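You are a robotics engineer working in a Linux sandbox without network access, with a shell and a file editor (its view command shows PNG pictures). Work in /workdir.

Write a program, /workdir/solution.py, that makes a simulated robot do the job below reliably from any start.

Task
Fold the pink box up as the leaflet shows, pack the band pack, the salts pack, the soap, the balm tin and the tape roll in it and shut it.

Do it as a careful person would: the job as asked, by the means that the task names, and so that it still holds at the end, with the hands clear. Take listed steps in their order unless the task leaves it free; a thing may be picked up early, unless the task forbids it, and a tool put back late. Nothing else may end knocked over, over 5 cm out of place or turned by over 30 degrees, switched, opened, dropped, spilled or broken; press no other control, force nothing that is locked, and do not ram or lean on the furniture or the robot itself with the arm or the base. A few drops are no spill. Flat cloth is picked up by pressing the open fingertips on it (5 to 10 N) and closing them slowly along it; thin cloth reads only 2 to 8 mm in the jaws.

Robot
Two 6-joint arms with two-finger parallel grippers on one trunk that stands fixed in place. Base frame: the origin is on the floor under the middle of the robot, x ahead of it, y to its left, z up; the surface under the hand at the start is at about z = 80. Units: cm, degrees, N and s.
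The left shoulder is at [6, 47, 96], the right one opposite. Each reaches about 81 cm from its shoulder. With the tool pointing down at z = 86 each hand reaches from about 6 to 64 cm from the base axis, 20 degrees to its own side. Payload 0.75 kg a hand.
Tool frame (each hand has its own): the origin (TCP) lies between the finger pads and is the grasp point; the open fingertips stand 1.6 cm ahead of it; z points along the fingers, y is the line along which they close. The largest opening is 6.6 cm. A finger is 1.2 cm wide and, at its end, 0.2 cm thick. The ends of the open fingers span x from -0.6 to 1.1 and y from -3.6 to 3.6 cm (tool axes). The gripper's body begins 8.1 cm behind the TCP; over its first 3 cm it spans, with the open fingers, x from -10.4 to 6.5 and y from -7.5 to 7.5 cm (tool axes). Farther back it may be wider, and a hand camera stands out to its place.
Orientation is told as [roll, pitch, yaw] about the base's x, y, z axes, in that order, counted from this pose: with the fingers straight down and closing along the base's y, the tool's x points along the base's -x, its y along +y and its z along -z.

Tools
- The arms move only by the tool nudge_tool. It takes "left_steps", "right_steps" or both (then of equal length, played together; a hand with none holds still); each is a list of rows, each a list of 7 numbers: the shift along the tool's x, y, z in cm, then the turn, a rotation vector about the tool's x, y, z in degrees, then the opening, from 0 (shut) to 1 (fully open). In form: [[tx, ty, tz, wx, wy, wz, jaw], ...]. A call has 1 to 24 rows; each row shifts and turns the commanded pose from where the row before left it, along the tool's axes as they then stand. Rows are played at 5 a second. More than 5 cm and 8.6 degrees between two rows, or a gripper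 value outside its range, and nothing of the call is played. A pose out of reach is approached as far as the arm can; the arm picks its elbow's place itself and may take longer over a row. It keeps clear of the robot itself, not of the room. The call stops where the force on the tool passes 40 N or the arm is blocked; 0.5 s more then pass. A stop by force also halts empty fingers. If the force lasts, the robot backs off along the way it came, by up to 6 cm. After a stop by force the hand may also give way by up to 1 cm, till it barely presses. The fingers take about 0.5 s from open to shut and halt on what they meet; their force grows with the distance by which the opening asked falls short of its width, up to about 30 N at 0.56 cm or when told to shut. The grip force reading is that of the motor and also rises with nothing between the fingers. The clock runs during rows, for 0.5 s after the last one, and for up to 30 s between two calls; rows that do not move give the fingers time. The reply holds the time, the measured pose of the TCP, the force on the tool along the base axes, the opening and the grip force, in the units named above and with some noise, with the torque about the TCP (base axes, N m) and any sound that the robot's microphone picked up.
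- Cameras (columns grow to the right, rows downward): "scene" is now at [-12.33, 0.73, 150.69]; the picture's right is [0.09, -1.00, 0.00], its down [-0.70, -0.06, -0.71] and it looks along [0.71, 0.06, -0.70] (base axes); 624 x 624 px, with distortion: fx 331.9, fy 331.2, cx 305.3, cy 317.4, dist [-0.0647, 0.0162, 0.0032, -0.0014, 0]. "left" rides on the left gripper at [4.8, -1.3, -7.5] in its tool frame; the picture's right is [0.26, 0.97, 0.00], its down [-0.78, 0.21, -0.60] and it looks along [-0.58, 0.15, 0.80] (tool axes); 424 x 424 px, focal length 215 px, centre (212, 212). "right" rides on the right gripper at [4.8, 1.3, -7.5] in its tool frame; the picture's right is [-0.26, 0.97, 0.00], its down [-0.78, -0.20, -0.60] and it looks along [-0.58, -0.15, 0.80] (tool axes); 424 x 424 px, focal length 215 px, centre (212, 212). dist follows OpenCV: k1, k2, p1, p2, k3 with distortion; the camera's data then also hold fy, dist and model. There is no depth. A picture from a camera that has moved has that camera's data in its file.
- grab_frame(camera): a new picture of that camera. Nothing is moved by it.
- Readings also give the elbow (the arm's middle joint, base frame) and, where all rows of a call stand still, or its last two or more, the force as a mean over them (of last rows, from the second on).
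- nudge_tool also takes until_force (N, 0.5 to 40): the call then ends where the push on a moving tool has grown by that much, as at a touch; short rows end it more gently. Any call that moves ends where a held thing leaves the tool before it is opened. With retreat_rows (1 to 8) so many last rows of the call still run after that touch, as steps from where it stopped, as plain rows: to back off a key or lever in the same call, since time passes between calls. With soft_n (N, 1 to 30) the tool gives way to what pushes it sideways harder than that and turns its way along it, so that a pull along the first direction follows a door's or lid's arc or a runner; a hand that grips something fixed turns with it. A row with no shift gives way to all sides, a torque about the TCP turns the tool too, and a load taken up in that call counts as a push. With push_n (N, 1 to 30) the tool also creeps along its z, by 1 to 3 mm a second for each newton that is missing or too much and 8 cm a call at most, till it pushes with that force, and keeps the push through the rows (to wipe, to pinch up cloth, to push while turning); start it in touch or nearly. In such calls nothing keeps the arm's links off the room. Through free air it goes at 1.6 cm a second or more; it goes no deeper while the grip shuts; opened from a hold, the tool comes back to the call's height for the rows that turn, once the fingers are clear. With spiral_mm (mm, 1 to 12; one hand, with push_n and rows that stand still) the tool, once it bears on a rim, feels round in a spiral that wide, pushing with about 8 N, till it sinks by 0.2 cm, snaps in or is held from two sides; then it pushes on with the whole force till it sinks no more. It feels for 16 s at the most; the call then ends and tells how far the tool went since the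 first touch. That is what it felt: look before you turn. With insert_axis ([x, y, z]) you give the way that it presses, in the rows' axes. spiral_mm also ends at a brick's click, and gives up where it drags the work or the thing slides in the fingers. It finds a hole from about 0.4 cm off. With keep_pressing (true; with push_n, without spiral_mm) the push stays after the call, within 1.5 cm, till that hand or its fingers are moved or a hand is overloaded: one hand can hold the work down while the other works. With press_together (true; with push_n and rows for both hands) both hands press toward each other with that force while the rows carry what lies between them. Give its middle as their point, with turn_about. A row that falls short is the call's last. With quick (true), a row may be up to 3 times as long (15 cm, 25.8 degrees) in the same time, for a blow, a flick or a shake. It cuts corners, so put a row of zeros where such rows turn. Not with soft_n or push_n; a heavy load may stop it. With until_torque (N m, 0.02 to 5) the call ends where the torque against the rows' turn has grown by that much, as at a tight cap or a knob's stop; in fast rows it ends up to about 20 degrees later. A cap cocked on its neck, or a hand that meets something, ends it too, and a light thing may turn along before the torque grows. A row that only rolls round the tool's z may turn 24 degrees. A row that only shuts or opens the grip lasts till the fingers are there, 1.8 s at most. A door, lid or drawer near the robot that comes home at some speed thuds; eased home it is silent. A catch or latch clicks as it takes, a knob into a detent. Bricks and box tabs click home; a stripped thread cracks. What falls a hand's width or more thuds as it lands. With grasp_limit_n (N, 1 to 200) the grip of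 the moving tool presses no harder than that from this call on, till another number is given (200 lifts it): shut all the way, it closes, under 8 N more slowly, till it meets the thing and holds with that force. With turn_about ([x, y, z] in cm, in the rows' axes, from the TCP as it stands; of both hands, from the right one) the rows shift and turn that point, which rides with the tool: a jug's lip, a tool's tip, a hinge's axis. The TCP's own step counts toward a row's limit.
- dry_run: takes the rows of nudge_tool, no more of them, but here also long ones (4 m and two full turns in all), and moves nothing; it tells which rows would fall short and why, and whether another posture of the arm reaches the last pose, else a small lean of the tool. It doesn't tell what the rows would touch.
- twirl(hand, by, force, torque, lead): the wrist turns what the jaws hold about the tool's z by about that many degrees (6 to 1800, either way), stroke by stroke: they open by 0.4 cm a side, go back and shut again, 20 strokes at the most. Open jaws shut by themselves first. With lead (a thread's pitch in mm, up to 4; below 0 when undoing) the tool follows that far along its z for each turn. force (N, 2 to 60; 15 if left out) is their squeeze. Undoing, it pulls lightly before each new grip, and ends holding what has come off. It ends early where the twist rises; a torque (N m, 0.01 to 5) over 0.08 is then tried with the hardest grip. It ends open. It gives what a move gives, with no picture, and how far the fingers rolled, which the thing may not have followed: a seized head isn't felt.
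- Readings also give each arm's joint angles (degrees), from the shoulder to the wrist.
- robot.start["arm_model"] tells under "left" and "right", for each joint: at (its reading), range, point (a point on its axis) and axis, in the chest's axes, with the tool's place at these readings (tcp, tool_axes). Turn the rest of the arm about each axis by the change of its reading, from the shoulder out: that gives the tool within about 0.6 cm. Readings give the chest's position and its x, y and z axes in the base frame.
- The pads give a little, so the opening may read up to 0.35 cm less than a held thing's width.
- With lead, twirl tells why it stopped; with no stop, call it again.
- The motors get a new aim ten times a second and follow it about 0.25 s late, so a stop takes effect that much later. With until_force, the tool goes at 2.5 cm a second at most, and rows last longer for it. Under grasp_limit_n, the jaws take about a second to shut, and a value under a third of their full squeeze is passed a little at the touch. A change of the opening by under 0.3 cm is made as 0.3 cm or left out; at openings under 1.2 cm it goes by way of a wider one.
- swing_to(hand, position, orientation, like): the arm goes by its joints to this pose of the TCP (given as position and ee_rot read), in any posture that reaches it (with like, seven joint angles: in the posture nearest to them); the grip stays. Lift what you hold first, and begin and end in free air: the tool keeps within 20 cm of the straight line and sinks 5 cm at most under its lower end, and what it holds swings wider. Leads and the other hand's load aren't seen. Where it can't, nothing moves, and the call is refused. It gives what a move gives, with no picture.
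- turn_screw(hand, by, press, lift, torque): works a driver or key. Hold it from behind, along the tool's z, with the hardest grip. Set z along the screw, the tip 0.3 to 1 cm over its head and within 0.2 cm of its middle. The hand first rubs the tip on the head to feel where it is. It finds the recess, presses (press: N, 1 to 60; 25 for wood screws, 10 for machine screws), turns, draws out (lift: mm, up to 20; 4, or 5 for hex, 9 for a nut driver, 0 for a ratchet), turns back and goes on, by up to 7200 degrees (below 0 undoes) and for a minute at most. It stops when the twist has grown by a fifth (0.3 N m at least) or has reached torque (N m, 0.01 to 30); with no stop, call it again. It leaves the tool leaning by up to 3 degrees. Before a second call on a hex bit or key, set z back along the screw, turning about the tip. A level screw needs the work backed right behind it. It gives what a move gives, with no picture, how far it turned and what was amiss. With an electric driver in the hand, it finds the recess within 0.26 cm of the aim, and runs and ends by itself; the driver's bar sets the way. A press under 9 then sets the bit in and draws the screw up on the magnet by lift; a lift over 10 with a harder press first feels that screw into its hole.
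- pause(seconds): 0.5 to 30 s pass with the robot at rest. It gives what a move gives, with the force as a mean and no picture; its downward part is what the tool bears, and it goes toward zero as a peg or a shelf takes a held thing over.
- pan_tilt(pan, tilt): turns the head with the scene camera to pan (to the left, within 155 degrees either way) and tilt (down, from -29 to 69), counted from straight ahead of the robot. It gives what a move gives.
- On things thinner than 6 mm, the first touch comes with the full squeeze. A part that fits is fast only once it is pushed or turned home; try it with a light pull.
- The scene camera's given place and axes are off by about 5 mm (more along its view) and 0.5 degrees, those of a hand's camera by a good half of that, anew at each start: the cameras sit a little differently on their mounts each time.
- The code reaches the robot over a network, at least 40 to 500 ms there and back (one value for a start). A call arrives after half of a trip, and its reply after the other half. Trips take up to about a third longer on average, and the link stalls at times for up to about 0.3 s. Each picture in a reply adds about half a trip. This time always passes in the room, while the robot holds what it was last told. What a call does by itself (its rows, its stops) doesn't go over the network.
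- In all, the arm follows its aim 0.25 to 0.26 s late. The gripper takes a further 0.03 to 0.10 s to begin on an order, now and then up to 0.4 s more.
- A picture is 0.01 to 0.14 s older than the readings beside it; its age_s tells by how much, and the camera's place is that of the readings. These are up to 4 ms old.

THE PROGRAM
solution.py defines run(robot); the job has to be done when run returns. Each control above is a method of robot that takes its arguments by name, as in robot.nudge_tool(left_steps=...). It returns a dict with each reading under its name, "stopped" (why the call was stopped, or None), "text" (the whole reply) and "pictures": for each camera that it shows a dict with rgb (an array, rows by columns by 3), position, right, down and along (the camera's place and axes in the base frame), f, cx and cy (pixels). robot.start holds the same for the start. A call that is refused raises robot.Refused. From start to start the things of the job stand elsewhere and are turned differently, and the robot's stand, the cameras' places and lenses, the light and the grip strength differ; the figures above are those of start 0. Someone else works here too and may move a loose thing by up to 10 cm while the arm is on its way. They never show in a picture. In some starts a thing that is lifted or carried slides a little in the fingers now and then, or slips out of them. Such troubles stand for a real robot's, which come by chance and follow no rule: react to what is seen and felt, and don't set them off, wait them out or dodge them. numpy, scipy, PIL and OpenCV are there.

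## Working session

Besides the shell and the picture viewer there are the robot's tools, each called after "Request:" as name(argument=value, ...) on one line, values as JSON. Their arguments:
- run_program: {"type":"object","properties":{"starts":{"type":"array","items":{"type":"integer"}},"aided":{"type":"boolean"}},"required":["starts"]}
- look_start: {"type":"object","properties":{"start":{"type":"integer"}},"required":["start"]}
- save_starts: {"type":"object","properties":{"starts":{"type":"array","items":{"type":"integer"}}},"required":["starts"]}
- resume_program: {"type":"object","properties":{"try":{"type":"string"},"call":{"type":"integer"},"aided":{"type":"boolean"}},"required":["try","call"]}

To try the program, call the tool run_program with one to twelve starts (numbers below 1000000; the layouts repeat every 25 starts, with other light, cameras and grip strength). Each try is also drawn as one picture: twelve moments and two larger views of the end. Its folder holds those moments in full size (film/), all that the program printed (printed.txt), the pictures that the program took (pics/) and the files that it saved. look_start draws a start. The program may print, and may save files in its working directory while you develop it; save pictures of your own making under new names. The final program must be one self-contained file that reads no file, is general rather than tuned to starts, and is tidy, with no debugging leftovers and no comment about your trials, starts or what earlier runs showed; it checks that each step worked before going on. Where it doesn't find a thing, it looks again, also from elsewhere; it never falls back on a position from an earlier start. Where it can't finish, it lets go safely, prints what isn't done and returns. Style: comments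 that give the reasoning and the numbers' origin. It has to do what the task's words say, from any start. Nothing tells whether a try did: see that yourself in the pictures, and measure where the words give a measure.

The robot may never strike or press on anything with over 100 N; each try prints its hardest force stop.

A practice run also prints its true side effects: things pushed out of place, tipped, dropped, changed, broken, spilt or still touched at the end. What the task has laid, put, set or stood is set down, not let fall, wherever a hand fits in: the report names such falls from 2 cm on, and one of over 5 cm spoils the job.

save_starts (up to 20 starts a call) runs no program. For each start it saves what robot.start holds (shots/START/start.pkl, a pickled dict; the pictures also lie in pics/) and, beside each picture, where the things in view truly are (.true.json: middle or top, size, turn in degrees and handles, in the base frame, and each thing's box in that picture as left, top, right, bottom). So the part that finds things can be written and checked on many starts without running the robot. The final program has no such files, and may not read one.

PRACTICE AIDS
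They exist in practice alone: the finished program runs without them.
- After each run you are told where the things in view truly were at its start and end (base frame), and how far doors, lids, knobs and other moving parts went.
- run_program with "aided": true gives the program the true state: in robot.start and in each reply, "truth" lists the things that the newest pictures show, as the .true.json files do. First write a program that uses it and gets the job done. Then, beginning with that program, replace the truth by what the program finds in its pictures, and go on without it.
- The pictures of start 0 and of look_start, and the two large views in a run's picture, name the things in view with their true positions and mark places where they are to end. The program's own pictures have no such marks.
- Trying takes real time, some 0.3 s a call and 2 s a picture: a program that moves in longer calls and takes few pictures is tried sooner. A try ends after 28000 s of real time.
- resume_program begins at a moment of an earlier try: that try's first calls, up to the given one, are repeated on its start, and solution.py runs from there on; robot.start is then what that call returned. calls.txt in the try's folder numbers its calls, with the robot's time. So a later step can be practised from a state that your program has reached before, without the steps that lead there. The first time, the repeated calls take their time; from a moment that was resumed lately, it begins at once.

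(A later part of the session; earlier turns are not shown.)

Request:
run_program(starts=[100,101,103,104,105,106,108,109,111,118,123,124], aided=true)

```text
start 100: the program ran to its end; ended at 1359 s after 778 calls; force stops 3, the hardest at 57 N; side effects: none; picture: runs/080_start100/film.png
truly, at the start (base frame, cm): pink box middle [44.4, 25.4, 80.1], turned -34.0 degrees; band pack middle [42.6, -4.0, 81.5], turned -84.0 degrees; pink box inside top [44.5, 25.6, 80.3], turned -34.0 degrees; salts pack middle [35.2, -4.2, 81.6], turned -91.0 degrees; soap middle [27.9, -4.6, 81.3], turned -85.0 degrees; balm tin middle [39.6, -13.9, 81.3], turned -87.0 degrees; tape roll middle [31.1, -14.4, 81.6], turned -87.0 degrees; dark goods tray middle [35.4, -9.0, 80.5], turned -87.0 degrees; start key middle [53.1, -14.5, 85.9], slid to -0.0 (shut 0.0, open 0.2); add key middle [53.1, -10.5, 85.9], slid to -0.0 (shut 0.0, open 0.2); clear key middle [53.1, -18.5, 85.9], slid to -0.0 (shut 0.0, open 0.2); hold timer middle [52.5, -14.5, 82.9], turned -90.0 degrees; strap ring middle [49.7, -24.5, 80.2], turned 0.0 degrees; pink box inner wall middle [35.4, 12.0, 80.1], turned to -0.0 degrees (shut 90.0, open 0.0); pink box left front ear middle [27.1, 24.0, 80.1], turned to -0.0 degrees (shut 90.0, open 0.0); pink box wall top middle [37.0, 14.3, 80.1], turned to -0.0 degrees (shut 90.0, open 0.0)
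truly, at the end (base frame, cm): pink box middle [39.7, 20.2, 80.2], turned 2.0 degrees; band pack middle [42.6, -4.0, 81.5], turned -84.0 degrees; pink box inside top [39.7, 20.3, 80.3], turned 2.0 degrees; salts pack middle [35.2, -4.2, 81.6], turned -91.0 degrees; soap middle [27.9, -4.6, 81.3], turned -85.0 degrees; balm tin middle [39.6, -13.9, 81.3], turned -87.0 degrees; tape roll middle [31.1, -14.4, 81.6], turned -87.0 degrees; pink box inner wall middle [40.1, 7.7, 83.7], turned to 16.6 degrees (shut 90.0, open 0.0); pink box right front ear middle [48.8, 11.9, 83.1], turned to 77.3 degrees (shut 90.0, open 0.0); pink box left front ear middle [31.5, 11.0, 82.6], turned to 67.1 degrees (shut 90.0, open 0.0); pink box front wall middle [40.0, 9.5, 80.4], turned to 5.9 degrees (shut 90.0, open 0.0); pink box left side middle [28.6, 19.8, 82.6], turned to 89.7 degrees (shut 90.0, open 0.0); pink box right side middle [51.3, 20.5, 82.6], turned to 79.1 degrees (shut 90.0, open 0.0); pink box left back ear middle [31.0, 28.5, 82.6], turned to 74.3 degrees (shut 90.0, open 0.0); pink box right back ear middle [48.5, 29.0, 83.1], turned to 74.1 degrees (shut 90.0, open 0.0); pink box back wall middle [39.4, 30.8, 80.2], turned to -0.0 degrees (shut 90.0, open 0.0)
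truly, parts that move: start key slides from 0 (shut) to 2 (open) mm: -0 at the start, -0 to -0 on the way, -0 at the end; add key slides from 0 (shut) to 2 (open) mm: -0 at the start, -0 to -0 on the way, -0 at the end; clear key slides from 0 (shut) to 2 (open) mm: -0 at the start, -0 to -0 on the way, -0 at the end; pink box inner wall turns from 90 (shut) to 0 (open) degrees: -0 at the start, -0.9 to 49.1 on the way, 16.6 at the end; pink box left front ear turns from 90 (shut) to 0 (open) degrees: -0 at the start, -43 to 148.3 on the way, 67.1 at the end; pink box wall top turns from 90 (shut) to 0 (open) degrees: -0 at the start, -0 to 145.1 on the way, 81.9 at the end; pink box front wall turns from 90 (shut) to 0 (open) degrees: -0 at the start, -5.2 to 77.5 on the way, 5.9 at the end; pink box left side turns from 90 (shut) to 0 (open) degrees: 0 at the start, 0 to 150.2 on the way, 89.7 at the end

start 101: the program ran to its end; ended at 1209 s after 665 calls; force stops 0; side effects: none; picture: runs/080_start101/film.png
truly, at the start (base frame, cm): pink box middle [46.9, 27.0, 80.1], turned 32.0 degrees; band pack middle [43.5, 0.6, 81.5], turned -87.0 degrees; pink box inside top [46.8, 27.2, 80.3], turned 32.0 degrees; salts pack middle [36.1, 0.8, 81.6], turned -94.0 degrees; soap middle [28.8, 0.7, 81.3], turned -88.0 degrees; balm tin middle [40.0, -9.2, 81.3], turned -90.0 degrees; tape roll middle [31.5, -9.2, 81.6], turned -90.0 degrees; dark goods tray middle [36.0, -4.0, 80.5], turned -90.0 degrees; pink box left back ear middle [29.8, 28.9, 80.1], turned to 0.0 degrees (shut 90.0, open 0.0); pink box left side middle [35.4, 19.9, 80.1], turned to 0.0 degrees (shut 90.0, open 0.0); add key middle [53.1, -5.5, 85.9], slid to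 -0.0 (shut 0.0, open 0.2); start key middle [53.1, -9.5, 85.9], slid to -0.0 (shut 0.0, open 0.2); clear key middle [53.1, -13.5, 85.9], slid to -0.0 (shut 0.0, open 0.2); hold timer middle [52.5, -9.5, 82.9], turned -90.0 degrees; pink box back wall middle [41.3, 36.1, 80.1], turned to -0.0 degrees (shut 90.0, open 0.0); pink box left front ear middle [41.0, 10.7, 80.1], turned to -0.0 degrees (shut 90.0, open 0.0)
truly, at the end (base frame, cm): pink box middle [39.7, 20.4, 80.2], turned 4.0 degrees; band pack middle [45.1, -0.5, 81.5], turned -90.0 degrees; pink box inside top [39.7, 20.6, 80.3], turned 4.0 degrees; salts pack middle [36.4, 1.0, 81.6], turned -89.0 degrees; soap middle [28.9, 0.5, 81.3], turned -90.0 degrees; balm tin middle [39.9, -9.4, 81.3], turned -90.0 degrees; tape roll middle [32.2, -9.2, 81.6], turned -90.0 degrees; pink box inner wall middle [40.7, 6.2, 83.0], turned to -1.5 degrees (shut 90.0, open 0.0); pink box left front ear middle [31.5, 11.1, 83.1], turned to 73.3 degrees (shut 90.0, open 0.0); pink box right front ear middle [48.9, 12.8, 82.9], turned to 81.0 degrees (shut 90.0, open 0.0); pink box front wall middle [40.5, 9.8, 80.1], turned to 0.0 degrees (shut 90.0, open 0.0); pink box wall top middle [40.7, 7.3, 80.5], turned to 68.0 degrees (shut 90.0, open 0.0); pink box left side middle [28.1, 19.6, 82.6], turned to 78.7 degrees (shut 90.0, open 0.0); pink box right side middle [51.1, 21.2, 82.6], turned to 83.0 degrees (shut 90.0, open 0.0); pink box left back ear middle [30.1, 28.2, 83.1], turned to 76.1 degrees (shut 90.0, open 0.0); pink box right back ear middle [47.9, 29.9, 82.9], turned to 68.5 degrees (shut 90.0, open 0.0)
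truly, parts that move: pink box left back ear turns from 90 (shut) to 0 (open) degrees: 0 at the start, -43.4 to 139 on the way, 76.1 at the end; pink box left side turns from 90 (shut) to 0 (open) degrees: 0 at the start, 0 to 150.3 on the way, 78.7 at the end; add key slides from 0 (shut) to 2 (open) mm: -0 at the start, -0 to -0 on the way, -0 at the end; start key slides from 0 (shut) to 2 (open) mm: -0 at the start, -0 to -0 on the way, -0 at the end; clear key slides from 0 (shut) to 2 (open) mm: -0 at the start, -0 to -0 on the way, -0 at the end; pink box back wall turns from 90 (shut) to 0 (open) degrees: -0 at the start, -2.6 to 1.5 on the way, -0 at the end; pink box left front ear turns from 90 (shut) to 0 (open) degrees: -0 at the start, -43.5 to 139.2 on the way, 73.3 at the end; pink box left lid wing turns from 90 (shut) to 0 (open) degrees: 0 at the start, 0 to 0.4 on the way, 0.4 at the end

start 103: the program ran to its end; ended at 988 s after 538 calls; force stops 4, the hardest at 57 N; side effects: kit box front is still touched; kit box inner is still touched; picture: runs/080_start103/film.png
truly, at the start (base frame, cm): pink box middle [44.5, 36.3, 80.1], turned -7.0 degrees; band pack middle [48.5, 5.6, 81.5], turned -87.0 degrees; pink box inside top [44.6, 36.5, 80.3], turned -7.0 degrees; salts pack middle [41.1, 5.8, 81.6], turned -94.0 degrees; soap middle [33.8, 5.7, 81.3], turned -88.0 degrees; balm tin middle [45.0, -4.2, 81.3], turned -90.0 degrees; tape roll middle [36.5, -4.2, 81.6], turned -90.0 degrees; dark goods tray middle [41.0, 1.0, 80.5], turned -90.0 degrees; pink box left side middle [31.0, 38.1, 80.1], turned to 0.0 degrees (shut 90.0, open 0.0); pink box front wall middle [43.2, 25.8, 80.1], turned to -0.0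 degrees (shut 90.0, open 0.0); pink box back wall middle [45.9, 46.8, 80.1], turned to -0.0 degrees (shut 90.0, open 0.0); pink box left front ear middle [29.7, 27.4, 80.1], turned to -0.0 degrees (shut 90.0, open 0.0); pink box wall top middle [42.8, 23.0, 80.1], turned to -0.0 degrees (shut 90.0, open 0.0); pink box left back ear middle [32.4, 48.6, 80.1], turned to 0.0 degrees (shut 90.0, open 0.0); pink box inner wall middle [42.4, 20.3, 80.1], turned to -0.0 degrees (shut 90.0, open 0.0); pink box right side middle [58.0, 34.5, 80.1], turned to 0.0 degrees (shut 90.0, open 0.0)
truly, at the end (base frame, cm): pink box middle [33.3, -22.8, 95.3], turned 154.0 degrees; band pack middle [49.0, 5.5, 81.5], turned -87.0 degrees; pink box inside top [33.5, -22.7, 95.2], turned 154.0 degrees; salts pack middle [44.9, 3.1, 81.6], turned -92.0 degrees; soap middle [33.8, 5.7, 81.3], turned -88.0 degrees; tape roll middle [33.5, -6.0, 81.6], turned -105.0 degrees; pink box left front ear middle [34.0, -32.9, 102.2], turned to 77.1 degrees (shut 90.0, open 0.0); pink box inner wall middle [24.2, -33.9, 97.4], turned to -0.2 degrees (shut 90.0, open 0.0); pink box wall top middle [24.2, -31.3, 98.1], turned to 76.7 degrees (shut 90.0, open 0.0); pink box front wall middle [26.3, -30.0, 97.3], turned to -32.1 degrees (shut 90.0, open 0.0); pink box left side middle [40.3, -26.8, 103.6], turned to 84.8 degrees (shut 90.0, open 0.0); pink box right side middle [29.3, -21.4, 84.1], turned to 78.0 degrees (shut 90.0, open 0.0); pink box back wall middle [39.7, -14.3, 94.0], turned to -4.2 degrees (shut 90.0, open 0.0); pink box left lid wing middle [51.2, -8.5, 103.9], turned to 0.9 degrees (shut 90.0, open 0.0); pink box lid flap middle [50.1, 2.4, 92.7], turned to 0.1 degrees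 (shut 90.0, open 0.0); pink box lid middle [45.0, -5.8, 93.3], turned to -3.2 degrees (shut 90.0, open 0.0)
truly, parts that move: pink box left side turns from 90 (shut) to 0 (open) degrees: 0 at the start, 0 to 148.6 on the way, 84.8 at the end; pink box front wall turns from 90 (shut) to 0 (open) degrees: -0 at the start, -36 to 83 on the way, -32.1 at the end; pink box back wall turns from 90 (shut) to 0 (open) degrees: -0 at the start, -4.2 to 0.7 on the way, -4.2 at the end; pink box left front ear turns from 90 (shut) to 0 (open) degrees: -0 at the start, -36.2 to 142.6 on the way, 77.1 at the end; pink box wall top turns from 90 (shut) to 0 (open) degrees: -0 at the start, -0 to 146.1 on the way, 76.7 at the end; pink box left back ear turns from 90 (shut) to 0 (open) degrees: 0 at the start, -36.1 to 136.8 on the way, 71.8 at the end; pink box inner wall turns from 90 (shut) to 0 (open) degrees: -0 at the start, -1.1 to 14.5 on the way, -0.2 at the end; pink box right side turns from 90 (shut) to 0 (open) degrees: 0 at the start, 0 to 152.9 on the way, 78 at the end

start 104: the program ran to its end; ended at 1462 s after 852 calls; force stops 1, the hardest at 45 N; side effects: kit box left dust is still touched; picture: runs/080_start104/film.png
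truly, at the start (base frame, cm): pink box middle [51.1, 28.3, 80.1], turned -13.0 degrees; band pack middle [52.9, 1.3, 81.5], turned -87.0 degrees; pink box inside top [51.1, 28.5, 80.3], turned -13.0 degrees; salts pack middle [45.5, 1.4, 81.6], turned -94.0 degrees; soap middle [38.2, 1.3, 81.3], turned -88.0 degrees; balm tin middle [49.4, -8.6, 81.3], turned -90.0 degrees; tape roll middle [40.9, -8.6, 81.6], turned -90.0 degrees; pink box left front ear middle [35.4, 20.9, 80.1], turned to -0.0 degrees (shut 90.0, open 0.0); pink box left side middle [37.8, 31.3, 80.1], turned to 0.0 degrees (shut 90.0, open 0.0); pink box front wall middle [48.7, 17.9, 80.1], turned to -0.0 degrees (shut 90.0, open 0.0); pink box wall top middle [48.1, 15.2, 80.1], turned to -0.0 degrees (shut 90.0, open 0.0); pink box inner wall middle [47.5, 12.6, 80.1], turned to -0.0 degrees (shut 90.0, open 0.0); dark goods tray middle [45.4, -3.4, 80.5], turned -90.0 degrees; pink box left back ear middle [40.2, 41.6, 80.1], turned to 0.0 degrees (shut 90.0, open 0.0); pink box back wall middle [53.5, 38.7, 80.1], turned to -0.0 degrees (shut 90.0, open 0.0); pink box right front ear middle [62.0, 14.8, 80.1], turned to -0.0 degrees (shut 90.0, open 0.0)
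truly, at the end (base frame, cm): pink box middle [36.0, 24.9, 81.4], turned 11.0 degrees; band pack middle [52.9, 1.3, 81.5], turned -87.0 degrees; pink box inside top [36.0, 25.0, 81.6], turned 11.0 degrees; salts pack middle [46.1, 1.5, 81.6], turned -104.0 degrees; soap middle [39.6, 2.8, 81.3], turned -89.0 degrees; balm tin middle [49.4, -8.6, 81.3], turned -90.0 degrees; tape roll middle [41.4, -9.8, 81.6], turned -78.0 degrees; pink box inner wall middle [39.2, 11.7, 86.3], turned to 1.4 degrees (shut 90.0, open 0.0); pink box left front ear middle [29.0, 14.1, 85.4], turned to 63.5 degrees (shut 90.0, open 0.0); pink box wall top middle [38.8, 12.5, 83.7], turned to 46.3 degrees (shut 90.0, open 0.0); pink box front wall middle [38.2, 14.7, 82.4], turned to 26.0 degrees (shut 90.0, open 0.0); pink box right front ear middle [46.1, 18.4, 83.0], turned to 79.9 degrees (shut 90.0, open 0.0); pink box left side middle [24.7, 22.6, 85.0], turned to 73.0 degrees (shut 90.0, open 0.0); pink box right side middle [47.2, 27.1, 82.7], turned to 87.7 degrees (shut 90.0, open 0.0); pink box left back ear middle [25.1, 32.0, 85.6], turned to 59.6 degrees (shut 90.0, open 0.0); pink box right back ear middle [43.0, 35.1, 83.2], turned to 72.1 degrees (shut 90.0, open 0.0)
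truly, parts that move: pink box left front ear turns from 90 (shut) to 0 (open) degrees: -0 at the start, -44.4 to 147.2 on the way, 63.5 at the end; pink box left side turns from 90 (shut) to 0 (open) degrees: 0 at the start, 0 to 150.6 on the way, 73 at the end; pink box front wall turns from 90 (shut) to 0 (open) degrees: -0 at the start, -0.3 to 92.1 on the way, 26 at the end; pink box wall top turns from 90 (shut) to 0 (open) degrees: -0 at the start, -0 to 146.9 on the way, 46.3 at the end; pink box inner wall turns from 90 (shut) to 0 (open) degrees: -0 at the start, -9 to 14.4 on the way, 1.4 at the end; pink box left back ear turns from 90 (shut) to 0 (open) degrees: 0 at the start, -44.4 to 139.8 on the way, 59.6 at the end; pink box back wall turns from 90 (shut) to 0 (open) degrees: -0 at the start, -2.8 to 2.1 on the way, -0.7 at the end; pink box right front ear turns from 90 (shut) to 0 (open) degrees: -0 at the start, -51.7 to 145.2 on the way, 79.9 at the end

start 105: the program ran to its end; ended at 999 s after 565 calls; force stops 2, the hardest at 48 N; side effects: kit box is still touched; kit box left dust is still touched; picture: runs/080_start105/film.png
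truly, at the start (base frame, cm): pink box middle [41.3, 26.7, 80.1], turned 3.0 degrees; band pack middle [43.5, -4.4, 81.5], turned -87.0 degrees; pink box inside top [41.3, 26.9, 80.3], turned 3.0 degrees; salts pack middle [36.1, -4.2, 81.6], turned -94.0 degrees; soap middle [28.8, -4.3, 81.3], turned -88.0 degrees; balm tin middle [40.0, -14.2, 81.3], turned -90.0 degrees; tape roll middle [31.5, -14.2, 81.6], turned -90.0 degrees; pink box left front ear middle [28.3, 15.2, 80.1], turned to -0.0 degrees (shut 90.0, open 0.0); pink box left side middle [27.7, 25.9, 80.1], turned to 0.0 degrees (shut 90.0, open 0.0); pink box front wall middle [41.9, 16.1, 80.1], turned to -0.0 degrees (shut 90.0, open 0.0); pink box wall top middle [42.0, 13.3, 80.1], turned to -0.0 degrees (shut 90.0, open 0.0); dark goods tray middle [36.0, -9.0, 80.5], turned -90.0 degrees; pink box inner wall middle [42.2, 10.6, 80.1], turned to -0.0 degrees (shut 90.0, open 0.0); pink box left back ear middle [27.1, 36.5, 80.1], turned to 0.0 degrees (shut 90.0, open 0.0); add key middle [53.1, -10.5, 85.9], slid to -0.0 (shut 0.0, open 0.2); start key middle [53.1, -14.5, 85.9], slid to -0.0 (shut 0.0, open 0.2)
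truly, at the end (base frame, cm): pink box middle [23.5, -16.7, 83.3], turned -10.0 degrees; band pack middle [43.8, -4.6, 81.5], turned -91.0 degrees; pink box inside top [23.6, -16.5, 83.5], turned -10.0 degrees; balm tin middle [40.0, -14.2, 81.3], turned -90.0 degrees; pink box inner wall middle [21.3, -30.9, 87.5], turned to -1.1 degrees (shut 90.0, open 0.0); pink box right front ear middle [30.5, -26.5, 85.6], turned to 77.3 degrees (shut 90.0, open 0.0); pink box wall top middle [21.4, -29.5, 85.2], turned to 41.6 degrees (shut 90.0, open 0.0); pink box front wall middle [21.8, -27.1, 84.1], turned to 18.7 degrees (shut 90.0, open 0.0); pink box right side middle [34.7, -18.6, 85.4], turned to 88.2 degrees (shut 90.0, open 0.0); pink box left front ear middle [13.8, -23.6, 86.2], turned to 77.5 degrees (shut 90.0, open 0.0); pink box right back ear middle [33.5, -9.6, 85.6], turned to 72.1 degrees (shut 90.0, open 0.0); pink box left side middle [12.4, -14.8, 86.1], turned to 85.9 degrees (shut 90.0, open 0.0); strap ring middle [49.7, -24.5, 80.2], turned 0.0 degrees; pink box lid flap middle [28.6, 13.3, 83.1], turned to 0.4 degrees (shut 90.0, open 0.0); clear key middle [53.1, -18.5, 85.9], slid to -0.0 (shut 0.0, open 0.2); start key middle [53.1, -14.5, 85.9], slid to -0.0 (shut 0.0, open 0.2)
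truly, parts that move: pink box left front ear turns from 90 (shut) to 0 (open) degrees: -0 at the start, -38.7 to 147.6 on the way, 77.5 at the end; pink box left side turns from 90 (shut) to 0 (open) degrees: 0 at the start, 0 to 149.2 on the way, 85.9 at the end; pink box front wall turns from 90 (shut) to 0 (open) degrees: -0 at the start, -0.1 to 85.5 on the way, 18.7 at the end; pink box wall top turns from 90 (shut) to 0 (open) degrees: -0 at the start, -0.1 to 146.3 on the way, 41.6 at the end; pink box inner wall turns from 90 (shut) to 0 (open) degrees: -0 at the start, -8.9 to 14.5 on the way, -1.1 at the end; pink box left back ear turns from 90 (shut) to 0 (open) degrees: 0 at the start, -38.7 to 135 on the way, 73.2 at the end; add key slides from 0 (shut) to 2 (open) mm: -0 at the start, -0 to -0 on the way, -0 at the end; start key slides from 0 (shut) to 2 (open) mm: -0 at the start, -0 to -0 on the way, -0 at the end

start 106: the program ran to its end; ended at 1856 s after 1089 calls; force stops 10, the hardest at 54 N; side effects: none; picture: runs/080_start106/film.png
truly, at the start (base frame, cm): pink box middle [40.3, 20.1, 80.1], turned -32.0 degrees; band pack middle [30.2, -11.8, 81.5], turned -6.0 degrees; pink box inside top [40.4, 20.2, 80.3], turned -32.0 degrees; salts pack middle [28.8, -19.1, 81.6], turned -13.0 degrees; soap middle [27.7, -26.3, 81.3], turned -7.0 degrees; balm tin middle [39.3, -16.8, 81.3], turned -9.0 degrees; tape roll middle [37.9, -25.2, 81.6], turned -9.0 degrees; pink box wall top middle [33.1, 8.8, 80.1], turned to -0.0 degrees (shut 90.0, open 0.0); pink box front wall middle [34.6, 11.1, 80.1], turned to -0.0 degrees (shut 90.0, open 0.0); pink box inner wall middle [31.6, 6.5, 80.1], turned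 to -0.0 degrees (shut 90.0, open 0.0); dark goods tray middle [33.5, -19.9, 80.5], turned -9.0 degrees; clear key middle [53.1, -18.5, 85.9], slid to -0.0 (shut 0.0, open 0.2); start key middle [53.1, -14.5, 85.9], slid to -0.0 (shut 0.0, open 0.2); pink box right front ear middle [46.0, 3.7, 80.1], turned to -0.0 degrees (shut 90.0, open 0.0); add key middle [53.1, -10.5, 85.9], slid to -0.0 (shut 0.0, open 0.2); hold timer middle [52.5, -14.5, 82.9], turned -90.0 degrees
truly, at the end (base frame, cm): pink box middle [39.7, 29.3, 80.2], turned -1.0 degrees; band pack middle [35.7, 31.9, 81.4], turned 178.0 degrees; pink box inside top [39.7, 29.5, 80.3], turned -1.0 degrees; salts pack middle [33.4, 26.3, 81.5], turned -180.0 degrees; soap middle [43.1, 31.8, 81.2], turned 179.0 degrees; balm tin middle [40.6, 26.0, 81.2], turned 75.0 degrees; tape roll middle [46.1, 25.8, 81.6], turned 84.0 degrees; pink box lid flap middle [39.9, 37.9, 99.5], turned to 75.4 degrees (shut 90.0, open 0.0); pink box wall top middle [39.5, 21.5, 85.0], turned to 94.9 degrees (shut 90.0, open 0.0); pink box left lid wing middle [29.3, 38.7, 91.7], turned to 93.1 degrees (shut 90.0, open 0.0); pink box lid middle [39.9, 40.3, 91.5], turned to 44.8 degrees (shut 90.0, open 0.0); pink box front wall middle [39.5, 21.2, 82.6], turned to 89.5 degrees (shut 90.0, open 0.0); pink box inner wall middle [39.5, 21.9, 82.6], turned to 84.3 degrees (shut 90.0, open 0.0); pink box right lid wing middle [50.5, 38.2, 91.7], turned to 92.0 degrees (shut 90.0, open 0.0); pink box left side middle [28.6, 29.6, 82.6], turned to 91.5 degrees (shut 90.0, open 0.0); pink box right side middle [50.8, 29.1, 82.6], turned to 91.5 degrees (shut 90.0, open 0.0)
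truly, parts that move: pink box wall top turns from 90 (shut) to 0 (open) degrees: -0 at the start, -0 to 148.1 on the way, 94.9 at the end; pink box front wall turns from 90 (shut) to 0 (open) degrees: -0 at the start, -0.3 to 90.6 on the way, 89.5 at the end; pink box inner wall turns from 90 (shut) to 0 (open) degrees: -0 at the start, -1 to 104.3 on the way, 84.3 at the end; clear key slides from 0 (shut) to 2 (open) mm: -0 at the start, -0 to -0 on the way, -0 at the end; start key slides from 0 (shut) to 2 (open) mm: -0 at the start, -0 to -0 on the way, -0 at the end; pink box right front ear turns from 90 (shut) to 0 (open) degrees: -0 at the start, -50 to 144.7 on the way, 89.6 at the end; add key slides from 0 (shut) to 2 (open) mm: -0 at the start, -0 to -0 on the way, -0 at the end; pink box left front ear turns from 90 (shut) to 0 (open) degrees: -0 at the start, -48.5 to 148.7 on the way, 89.6 at the end

start 108: the program ran to its end; ended at 1374 s after 809 calls; force stops 0; side effects: none; picture: runs/080_start108/film.png
truly, at the start (base frame, cm): pink box middle [45.3, 22.3, 80.1], turned 6.0 degrees; band pack middle [39.4, -18.9, 81.5], turned 179.0 degrees; pink box inside top [45.2, 22.4, 80.3], turned 6.0 degrees; salts pack middle [40.0, -11.5, 81.6], turned 172.0 degrees; soap middle [40.4, -4.2, 81.3], turned 178.0 degrees; balm tin middle [29.8, -14.8, 81.3], turned 176.0 degrees; tape roll middle [30.4, -6.3, 81.6], turned 176.0 degrees; pink box left front ear middle [32.8, 10.2, 80.1], turned to -0.0 degrees (shut 90.0, open 0.0); pink box left side middle [31.7, 20.9, 80.1], turned to 0.0 degrees (shut 90.0, open 0.0); pink box front wall middle [46.4, 11.7, 80.1], turned to -0.0 degrees (shut 90.0, open 0.0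); dark goods tray middle [35.3, -11.1, 80.5], turned 176.0 degrees; pink box wall top middle [46.6, 8.9, 80.1], turned to -0.0 degrees (shut 90.0, open 0.0); pink box inner wall middle [46.9, 6.2, 80.1], turned to -0.0 degrees (shut 90.0, open 0.0); pink box left back ear middle [30.7, 31.4, 80.1], turned to 0.0 degrees (shut 90.0, open 0.0); start key middle [53.1, -14.5, 85.9], slid to -0.0 (shut 0.0, open 0.2); add key middle [53.1, -10.5, 85.9], slid to -0.0 (shut 0.0, open 0.2)
truly, at the end (base frame, cm): pink box middle [41.2, 21.5, 80.2], turned -2.0 degrees; band pack middle [39.4, -18.9, 81.5], turned 179.0 degrees; pink box inside top [41.2, 21.7, 80.3], turned -2.0 degrees; salts pack middle [43.1, -7.3, 81.6], turned -94.0 degrees; soap middle [39.9, -2.8, 81.3], turned -169.0 degrees; balm tin middle [29.8, -14.8, 81.3], turned 176.0 degrees; tape roll middle [30.4, -6.3, 81.6], turned 178.0 degrees; pink box inner wall middle [40.8, 7.3, 83.2], turned to -1.5 degrees (shut 90.0, open 0.0); pink box left front ear middle [32.4, 13.3, 82.9], turned to 78.3 degrees (shut 90.0, open 0.0); pink box right front ear middle [50.8, 11.9, 83.4], turned to 57.8 degrees (shut 90.0, open 0.0); pink box front wall middle [40.9, 10.9, 80.3], turned to 2.6 degrees (shut 90.0, open 0.0); pink box wall top middle [40.8, 8.3, 80.7], turned to 65.7 degrees (shut 90.0, open 0.0); pink box left side middle [29.8, 21.8, 82.6], turned to 84.4 degrees (shut 90.0, open 0.0); pink box right side middle [53.3, 21.2, 82.4], turned to 65.9 degrees (shut 90.0, open 0.0); pink box right back ear middle [51.1, 29.9, 83.5], turned to 73.0 degrees (shut 90.0, open 0.0); pink box left back ear middle [32.6, 30.3, 82.8], turned to 73.3 degrees (shut 90.0, open 0.0)
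truly, parts that move: pink box left front ear turns from 90 (shut) to 0 (open) degrees: -0 at the start, -50.3 to 147.8 on the way, 78.3 at the end; pink box left side turns from 90 (shut) to 0 (open) degrees: 0 at the start, 0 to 152.2 on the way, 84.4 at the end; pink box front wall turns from 90 (shut) to 0 (open) degrees: -0 at the start, -0.2 to 89 on the way, 2.6 at the end; pink box wall top turns from 90 (shut) to 0 (open) degrees: -0 at the start, -0.1 to 146.4 on the way, 65.7 at the end; pink box inner wall turns from 90 (shut) to 0 (open) degrees: -0 at the start, -11.1 to 14.4 on the way, -1.5 at the end; pink box left back ear turns from 90 (shut) to 0 (open) degrees: 0 at the start, -50.3 to 138.3 on the way, 73.3 at the end; start key slides from 0 (shut) to 2 (open) mm: -0 at the start, -0 to -0 on the way, -0 at the end; add key slides from 0 (shut) to 2 (open) mm: -0 at the start, -0 to -0 on the way, -0 at the end

start 109: the program ran to its end; ended at 1229 s after 676 calls; force stops 5, the hardest at 48 N; side effects: kit box flap is still touched; picture: runs/080_start109/film.png
truly, at the start (base frame, cm): pink box middle [45.3, 28.3, 80.1], turned 7.0 degrees; band pack middle [29.6, 2.0, 81.5], turned 2.0 degrees; pink box inside top [45.3, 28.5, 80.3], turned 7.0 degrees; salts pack middle [29.3, -5.4, 81.6], turned -5.0 degrees; soap middle [29.3, -12.7, 81.3], turned 1.0 degrees; balm tin middle [39.4, -1.7, 81.3], turned -1.0 degrees; tape roll middle [39.2, -10.2, 81.6], turned -1.0 degrees; dark goods tray middle [34.1, -5.6, 80.5], turned -1.0 degrees; start key middle [53.1, -4.5, 85.9], slid to -0.0 (shut 0.0, open 0.2); clear key middle [53.1, -8.5, 85.9], slid to -0.0 (shut 0.0, open 0.2); add key middle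 [53.1, -0.5, 85.9], slid to -0.0 (shut 0.0, open 0.2); hold timer middle [52.5, -4.5, 82.9], turned -90.0 degrees; pink box left front ear middle [33.1, 16.0, 80.1], turned to -0.0 degrees (shut 90.0, open 0.0); pink box left side middle [31.8, 26.7, 80.1], turned to 0.0 degrees (shut 90.0, open 0.0); strap ring middle [49.7, -14.5, 80.2], turned 0.0 degrees; pink box inner wall middle [47.2, 12.2, 80.1], turned to -0.0 degrees (shut 90.0, open 0.0)
truly, at the end (base frame, cm): pink box middle [28.5, 15.9, 82.5], turned 19.0 degrees; band pack middle [29.9, 1.6, 81.5], turned 5.0 degrees; pink box inside top [28.4, 16.1, 82.7], turned 19.0 degrees; salts pack middle [29.3, -5.4, 81.6], turned -5.0 degrees; soap middle [29.3, -12.7, 81.3], turned 1.0 degrees; balm tin middle [39.4, -1.7, 81.3], turned -1.0 degrees; tape roll middle [39.2, -10.2, 81.6], turned -1.0 degrees; pink box left back ear middle [17.6, 20.5, 87.7], turned to 73.0 degrees (shut 90.0, open 0.0); pink box left side middle [17.8, 11.7, 85.5], turned to 78.4 degrees (shut 90.0, open 0.0); pink box back wall middle [25.3, 25.8, 84.9], turned to 3.2 degrees (shut 90.0, open 0.0); pink box left front ear middle [23.0, 4.5, 84.0], turned to 73.3 degrees (shut 90.0, open 0.0); pink box left lid wing middle [10.4, 31.1, 88.8], turned to 0.5 degrees (shut 90.0, open 0.0); pink box inner wall middle [32.5, 4.6, 86.1], turned to -0.8 degrees (shut 90.0, open 0.0); pink box right back ear middle [35.0, 26.3, 86.9], turned to 73.3 degrees (shut 90.0, open 0.0); pink box lid middle [22.3, 34.9, 88.1], turned to 3.1 degrees (shut 90.0, open 0.0); pink box wall top middle [32.5, 4.3, 83.3], turned to 67.0 degrees (shut 90.0, open 0.0)
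truly, parts that move: start key slides from 0 (shut) to 2 (open) mm: -0 at the start, -0 to -0 on the way, -0 at the end; clear key slides from 0 (shut) to 2 (open) mm: -0 at the start, -0 to -0 on the way, -0 at the end; add key slides from 0 (shut) to 2 (open) mm: -0 at the start, -0 to -0 on the way, -0 at the end; pink box left front ear turns from 90 (shut) to 0 (open) degrees: -0 at the start, -42.3 to 130.3 on the way, 73.3 at the end; pink box left side turns from 90 (shut) to 0 (open) degrees: 0 at the start, 0 to 150.1 on the way, 78.4 at the end; pink box inner wall turns from 90 (shut) to 0 (open) degrees: -0 at the start, -8.7 to 14.4 on the way, -0.8 at the end; pink box left back ear turns from 90 (shut) to 0 (open) degrees: 0 at the start, -42.3 to 136.3 on the way, 73 at the end; pink box front wall turns from 90 (shut) to 0 (open) degrees: -0 at the start, -0.3 to 92.9 on the way, 40.2 at the end

start 111: the program ran to its end; ended at 1396 s after 743 calls; force stops 0; side effects: none; picture: runs/080_start111/film.png
truly, at the start (base frame, cm): pink box middle [42.4, 19.7, 80.1], turned 20.0 degrees; band pack middle [43.5, -9.4, 81.5], turned -87.0 degrees; pink box inside top [42.3, 19.8, 80.3], turned 20.0 degrees; salts pack middle [36.1, -9.2, 81.6], turned -94.0 degrees; soap middle [28.8, -9.3, 81.3], turned -88.0 degrees; balm tin middle [40.0, -19.2, 81.3], turned -90.0 degrees; tape roll middle [31.5, -19.2, 81.6], turned -90.0 degrees; pink box left side middle [29.5, 15.1, 80.1], turned to 0.0 degrees (shut 90.0, open 0.0); pink box left front ear middle [33.2, 5.0, 80.1], turned to -0.0 degrees (shut 90.0, open 0.0); pink box front wall middle [45.9, 9.7, 80.1], turned to -0.0 degrees (shut 90.0, open 0.0);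 pink box wall top middle [46.9, 7.0, 80.1], turned to -0.0 degrees (shut 90.0, open 0.0); start key middle [53.1, -19.5, 85.9], slid to -0.0 (shut 0.0, open 0.2); pink box left back ear middle [26.0, 25.1, 80.1], turned to 0.0 degrees (shut 90.0, open 0.0); clear key middle [53.1, -23.5, 85.9], slid to -0.0 (shut 0.0, open 0.2); dark goods tray middle [36.0, -14.0, 80.5], turned -90.0 degrees; pink box inner wall middle [47.8, 4.5, 80.1], turned to -0.0 degrees (shut 90.0, open 0.0)
truly, at the end (base frame, cm): pink box middle [40.8, 24.8, 80.1], turned -1.0 degrees; band pack middle [43.5, -9.4, 81.5], turned -87.0 degrees; pink box inside top [40.8, 25.0, 80.3], turned -1.0 degrees; salts pack middle [36.1, -9.2, 81.6], turned -94.0 degrees; soap middle [28.8, -9.3, 81.3], turned -88.0 degrees; balm tin middle [40.0, -19.2, 81.3], turned -90.0 degrees; tape roll middle [31.5, -19.2, 81.6], turned -90.0 degrees; pink box inner wall middle [40.5, 12.1, 83.3], turned to 1.5 degrees (shut 90.0, open 0.0); pink box right front ear middle [49.8, 16.1, 83.4], turned to 76.8 degrees (shut 90.0, open 0.0); pink box left front ear middle [32.0, 16.2, 82.8], turned to 69.6 degrees (shut 90.0, open 0.0); pink box front wall middle [40.5, 14.2, 80.2], turned to 0.9 degrees (shut 90.0, open 0.0); pink box wall top middle [40.5, 11.8, 80.6], turned to 94.9 degrees (shut 90.0, open 0.0); pink box left side middle [29.5, 25.1, 82.6], turned to 86.2 degrees (shut 90.0, open 0.0); pink box right side middle [52.7, 24.5, 82.5], turned to 71.3 degrees (shut 90.0, open 0.0); pink box right back ear middle [50.5, 33.2, 83.3], turned to 72.2 degrees (shut 90.0, open 0.0); pink box left back ear middle [32.3, 33.7, 82.8], turned to 72.2 degrees (shut 90.0, open 0.0)
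truly, parts that move: pink box left side turns from 90 (shut) to 0 (open) degrees: 0 at the start, 0 to 150.4 on the way, 86.2 at the end; pink box left front ear turns from 90 (shut) to 0 (open) degrees: -0 at the start, -43.5 to 128.2 on the way, 69.6 at the end; pink box front wall turns from 90 (shut) to 0 (open) degrees: -0 at the start, -23.2 to 88.1 on the way, 0.9 at the end; pink box wall top turns from 90 (shut) to 0 (open) degrees: -0 at the start, -0.1 to 158.4 on the way, 94.9 at the end; start key slides from 0 (shut) to 2 (open) mm: -0 at the start, -0 to -0 on the way, -0 at the end; pink box left back ear turns from 90 (shut) to 0 (open) degrees: 0 at the start, -43.4 to 134.4 on the way, 72.2 at the end; clear key slides from 0 (shut) to 2 (open) mm: -0 at the start, -0 to -0 on the way, -0 at the end; pink box inner wall turns from 90 (shut) to 0 (open) degrees: -0 at the start, -1.3 to 13.2 on the way, 1.5 at the end

start 118: the program ran to its end; ended at 1119 s after 670 calls; force stops 0; side effects: none; picture: runs/080_start118/film.png
truly, at the start (base frame, cm): pink box middle [45.0, 18.4, 80.1], turned 6.0 degrees; band pack middle [34.2, -12.8, 81.5], turned 10.0 degrees; pink box inside top [45.0, 18.5, 80.3], turned 6.0 degrees; salts pack middle [34.9, -20.2, 81.6], turned 3.0 degrees; soap middle [35.9, -27.4, 81.3], turned 9.0 degrees; balm tin middle [44.4, -15.1, 81.3], turned 7.0 degrees; tape roll middle [45.4, -23.5, 81.6], turned 7.0 degrees; dark goods tray middle [39.7, -19.7, 80.5], turned 7.0 degrees; pink box left front ear middle [32.6, 6.3, 80.1], turned to -0.0 degrees (shut 90.0, open 0.0); clear key middle [58.1, -23.5, 85.9], slid to -0.0 (shut 0.0, open 0.2); start key middle [58.1, -19.5,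 85.9], slid to -0.0 (shut 0.0, open 0.2); pink box left side middle [31.5, 17.0, 80.1], turned to 0.0 degrees (shut 90.0, open 0.0); add key middle [58.1, -15.5, 85.9], slid to -0.0 (shut 0.0, open 0.2); hold timer middle [57.5, -19.5, 82.9], turned -90.0 degrees; pink box front wall middle [46.1, 7.8, 80.1], turned to -0.0 degrees (shut 90.0, open 0.0); pink box wall top middle [46.3, 5.0, 80.1], turned to -0.0 degrees (shut 90.0, open 0.0)
truly, at the end (base frame, cm): pink box middle [40.7, 21.5, 80.2], turned 1.0 degrees; band pack middle [34.7, -11.1, 81.5], turned 7.0 degrees; pink box inside top [40.7, 21.7, 80.3], turned 1.0 degrees; salts pack middle [34.9, -20.1, 81.6], turned 2.0 degrees; soap middle [35.9, -27.4, 81.3], turned 9.0 degrees; balm tin middle [45.0, -15.3, 81.3], turned 3.0 degrees; tape roll middle [45.5, -23.6, 81.6], turned 7.0 degrees; pink box inner wall middle [40.9, 7.1, 82.9], turned to -1.5 degrees (shut 90.0, open 0.0); pink box left front ear middle [32.2, 12.9, 82.9], turned to 77.9 degrees (shut 90.0, open 0.0); pink box right front ear middle [50.3, 13.1, 83.5], turned to 75.9 degrees (shut 90.0, open 0.0); pink box front wall middle [40.8, 10.9, 80.2], turned to 0.0 degrees (shut 90.0, open 0.0); pink box wall top middle [40.9, 8.3, 80.5], turned to 65.6 degrees (shut 90.0, open 0.0); pink box left side middle [29.2, 21.3, 82.6], turned to 83.5 degrees (shut 90.0, open 0.0); pink box right side middle [52.7, 21.7, 82.4], turned to 67.6 degrees (shut 90.0, open 0.0); pink box left back ear middle [31.7, 30.0, 82.9], turned to 71.2 degrees (shut 90.0, open 0.0); pink box right back ear middle [50.2, 30.4, 83.4], turned to 70.5 degrees (shut 90.0, open 0.0)
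truly, parts that move: pink box left front ear turns from 90 (shut) to 0 (open) degrees: -0 at the start, -27.9 to 150.2 on the way, 77.9 at the end; clear key slides from 0 (shut) to 2 (open) mm: -0 at the start, -0 to -0 on the way, -0 at the end; start key slides from 0 (shut) to 2 (open) mm: -0 at the start, -0 to -0 on the way, -0 at the end; pink box left side turns from 90 (shut) to 0 (open) degrees: 0 at the start, 0 to 146.7 on the way, 83.5 at the end; add key slides from 0 (shut) to 2 (open) mm: -0 at the start, -0 to -0 on the way, -0 at the end; pink box front wall turns from 90 (shut) to 0 (open) degrees: -0 at the start, -5.5 to 89.1 on the way, 0 at the end; pink box wall top turns from 90 (shut) to 0 (open) degrees: -0 at the start, -0.1 to 146.4 on the way, 65.6 at the end; pink box inner wall turns from 90 (shut) to 0 (open) degrees: -0 at the start, -8.4 to 14.1 on the way, -1.5 at the end

start 123: the program ran to its end; ended at 1411 s after 815 calls; force stops 1, the hardest at 40 N; side effects: none; picture: runs/080_start123/film.png
truly, at the start (base frame, cm): pink box middle [41.4, 20.3, 80.1], turned -2.0 degrees; band pack middle [38.8, -27.5, 81.5], turned -176.0 degrees; pink box inside top [41.4, 20.5, 80.3], turned -2.0 degrees; salts pack middle [38.9, -20.1, 81.6], turned 177.0 degrees; soap middle [38.6, -12.8, 81.3], turned -177.0 degrees; balm tin middle [28.9, -24.3, 81.3], turned -179.0 degrees; tape roll middle [28.7, -15.8, 81.6], turned -179.0 degrees; pink box front wall middle [41.0, 9.7, 80.1], turned to -0.0 degrees (shut 90.0, open 0.0); pink box wall top middle [40.9, 6.9, 80.1], turned to -0.0 degrees (shut 90.0, open 0.0); pink box left front ear middle [27.4, 10.0, 80.1], turned to -0.0 degrees (shut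 90.0, open 0.0); pink box inner wall middle [40.9, 4.2, 80.1], turned to -0.0 degrees (shut 90.0, open 0.0); dark goods tray middle [34.1, -20.2, 80.5], turned -179.0 degrees; clear key middle [53.1, -18.5, 85.9], slid to -0.0 (shut 0.0, open 0.2); pink box left side middle [27.8, 20.7, 80.1], turned to 0.0 degrees (shut 90.0, open 0.0); start key middle [53.1, -14.5, 85.9], slid to -0.0 (shut 0.0, open 0.2); add key middle [53.1, -10.5, 85.9], slid to -0.0 (shut 0.0, open 0.2)
truly, at the end (base frame, cm): pink box middle [39.0, 17.9, 80.2], turned -3.0 degrees; band pack middle [38.8, -27.5, 81.5], turned -176.0 degrees; pink box inside top [39.0, 18.1, 80.3], turned -3.0 degrees; salts pack middle [38.9, -20.1, 81.6], turned 177.0 degrees; soap middle [38.6, -12.8, 81.3], turned -177.0 degrees; balm tin middle [28.9, -24.3, 81.3], turned -179.0 degrees; tape roll middle [28.7, -15.8, 81.6], turned -179.0 degrees; pink box right front ear middle [47.6, 9.7, 83.2], turned to 90.7 degrees (shut 90.0, open 0.0); pink box inner wall middle [38.6, 7.7, 81.0], turned to 64.3 degrees (shut 90.0, open 0.0); pink box left front ear middle [30.1, 10.5, 83.0], turned to 90.8 degrees (shut 90.0, open 0.0); pink box wall top middle [38.5, 5.1, 81.2], turned to 116.4 degrees (shut 90.0, open 0.0); pink box front wall middle [38.6, 7.3, 80.5], turned to 8.3 degrees (shut 90.0, open 0.0); pink box right side middle [50.8, 17.4, 82.6], turned to 76.6 degrees (shut 90.0, open 0.0); pink box left side middle [27.5, 18.4, 82.6], turned to 81.7 degrees (shut 90.0, open 0.0); pink box right back ear middle [48.6, 26.1, 83.1], turned to 72.5 degrees (shut 90.0, open 0.0); pink box left back ear middle [30.5, 26.9, 83.0], turned to 74.1 degrees (shut 90.0, open 0.0)
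truly, parts that move: pink box front wall turns from 90 (shut) to 0 (open) degrees: -0 at the start, -0.4 to 87.6 on the way, 8.3 at the end; pink box wall top turns from 90 (shut) to 0 (open) degrees: -0 at the start, -0 to 146.5 on the way, 116.4 at the end; pink box left front ear turns from 90 (shut) to 0 (open) degrees: -0 at the start, -44.3 to 149.2 on the way, 90.8 at the end; pink box inner wall turns from 90 (shut) to 0 (open) degrees: -0 at the start, -1.2 to 80.4 on the way, 64.3 at the end; clear key slides from 0 (shut) to 2 (open) mm: -0 at the start, -0 to -0 on the way, -0 at the end; pink box left side turns from 90 (shut) to 0 (open) degrees: 0 at the start, 0 to 150.6 on the way, 81.7 at the end; start key slides from 0 (shut) to 2 (open) mm: -0 at the start, -0 to -0 on the way, -0 at the end; add key slides from 0 (shut) to 2 (open) mm: -0 at the start, -0 to -0 on the way, -0 at the end

start 124: the program ran to its end; ended at 957 s after 497 calls; force stops 0; side effects: none; picture: runs/080_start124/film.png
truly, at the start (base frame, cm): pink box middle [51.8, 17.2, 80.1], turned 21.0 degrees; band pack middle [48.5, -9.4, 81.5], turned -87.0 degrees; pink box inside top [51.7, 17.4, 80.3], turned 21.0 degrees; salts pack middle [41.1, -9.2, 81.6], turned -94.0 degrees; soap middle [33.8, -9.3, 81.3], turned -88.0 degrees; balm tin middle [45.0, -19.2, 81.3], turned -90.0 degrees; tape roll middle [36.5, -19.2, 81.6], turned -90.0 degrees; pink box left side middle [39.1, 12.4, 80.1], turned to 0.0 degrees (shut 90.0, open 0.0); pink box left back ear middle [35.3, 22.3, 80.1], turned to 0.0 degrees (shut 90.0, open 0.0); pink box left front ear middle [42.9, 2.3, 80.1], turned to -0.0 degrees (shut 90.0, open 0.0); dark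 goods tray middle [41.0, -14.0, 80.5], turned -90.0 degrees; pink box left lid wing middle [32.6, 32.4, 80.1], turned to 0.0 degrees (shut 90.0, open 0.0); pink box back wall middle [48.0, 27.2, 80.1], turned to -0.0 degrees (shut 90.0, open 0.0); pink box front wall middle [55.6, 7.3, 80.1], turned to -0.0 degrees (shut 90.0, open 0.0); pink box wall top middle [56.6, 4.7, 80.1], turned to -0.0 degrees (shut 90.0, open 0.0); add key middle [58.1, -15.5, 85.9], slid to -0.0 (shut 0.0, open 0.2)
truly, at the end (base frame, cm): pink box middle [48.6, -27.3, 88.9], turned 153.0 degrees; band pack middle [48.5, -9.4, 81.5], turned -87.0 degrees; pink box inside top [48.7, -27.2, 88.7], turned 153.0 degrees; salts pack middle [41.1, -9.5, 81.6], turned -94.0 degrees; soap middle [33.8, -9.3, 81.3], turned -88.0 degrees; tape roll middle [32.9, -17.6, 81.6], turned -109.0 degrees; pink box front wall middle [44.0, -36.7, 88.7], turned to 23.9 degrees (shut 90.0, open 0.0); pink box wall top middle [43.1, -39.0, 87.6], turned to 28.4 degrees (shut 90.0, open 0.0); pink box right front ear middle [37.7, -31.5, 84.2], turned to 75.9 degrees (shut 90.0, open 0.0); pink box inner wall middle [42.8, -41.0, 85.7], turned to -1.3 degrees (shut 90.0, open 0.0); pink box right side middle [39.1, -22.7, 83.4], turned to 78.1 degrees (shut 90.0, open 0.0); pink box back wall middle [53.6, -17.9, 88.0], turned to 3.1 degrees (shut 90.0, open 0.0); dark goods tray middle [41.0, -14.0, 80.5], turned -90.0 degrees; pink box right lid wing middle [47.9, -3.5, 82.9], turned to 1.1 degrees (shut 90.0, open 0.0); pink box lid flap middle [63.2, -0.9, 84.9], turned to 0.1 degrees (shut 90.0, open 0.0); pink box lid middle [58.5, -9.2, 86.5], turned to 2.5 degrees (shut 90.0, open 0.0)
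truly, parts that move: pink box left side turns from 90 (shut) to 0 (open) degrees: 0 at the start, 0 to 150.5 on the way, 87.4 at the end; pink box left back ear turns from 90 (shut) to 0 (open) degrees: 0 at the start, -44 to 138.2 on the way, 74.4 at the end; pink box left front ear turns from 90 (shut) to 0 (open) degrees: -0 at the start, -44 to 144.3 on the way, 78.1 at the end; pink box left lid wing turns from 90 (shut) to 0 (open) degrees: 0 at the start, 0 to 1.3 on the way, 1.2 at the end; pink box back wall turns from 90 (shut) to 0 (open) degrees: -0 at the start, -1.7 to 3.1 on the way, 3.1 at the end; pink box front wall turns from 90 (shut) to 0 (open) degrees: -0 at the start, -0.4 to 79.7 on the way, 23.9 at the end; pink box wall top turns from 90 (shut) to 0 (open) degrees: -0 at the start, -0 to 146.1 on the way, 28.4 at the end; add key slides from 0 (shut) to 2 (open) mm: -0 at the start, -0 to -0 on the way, -0 at the end
```

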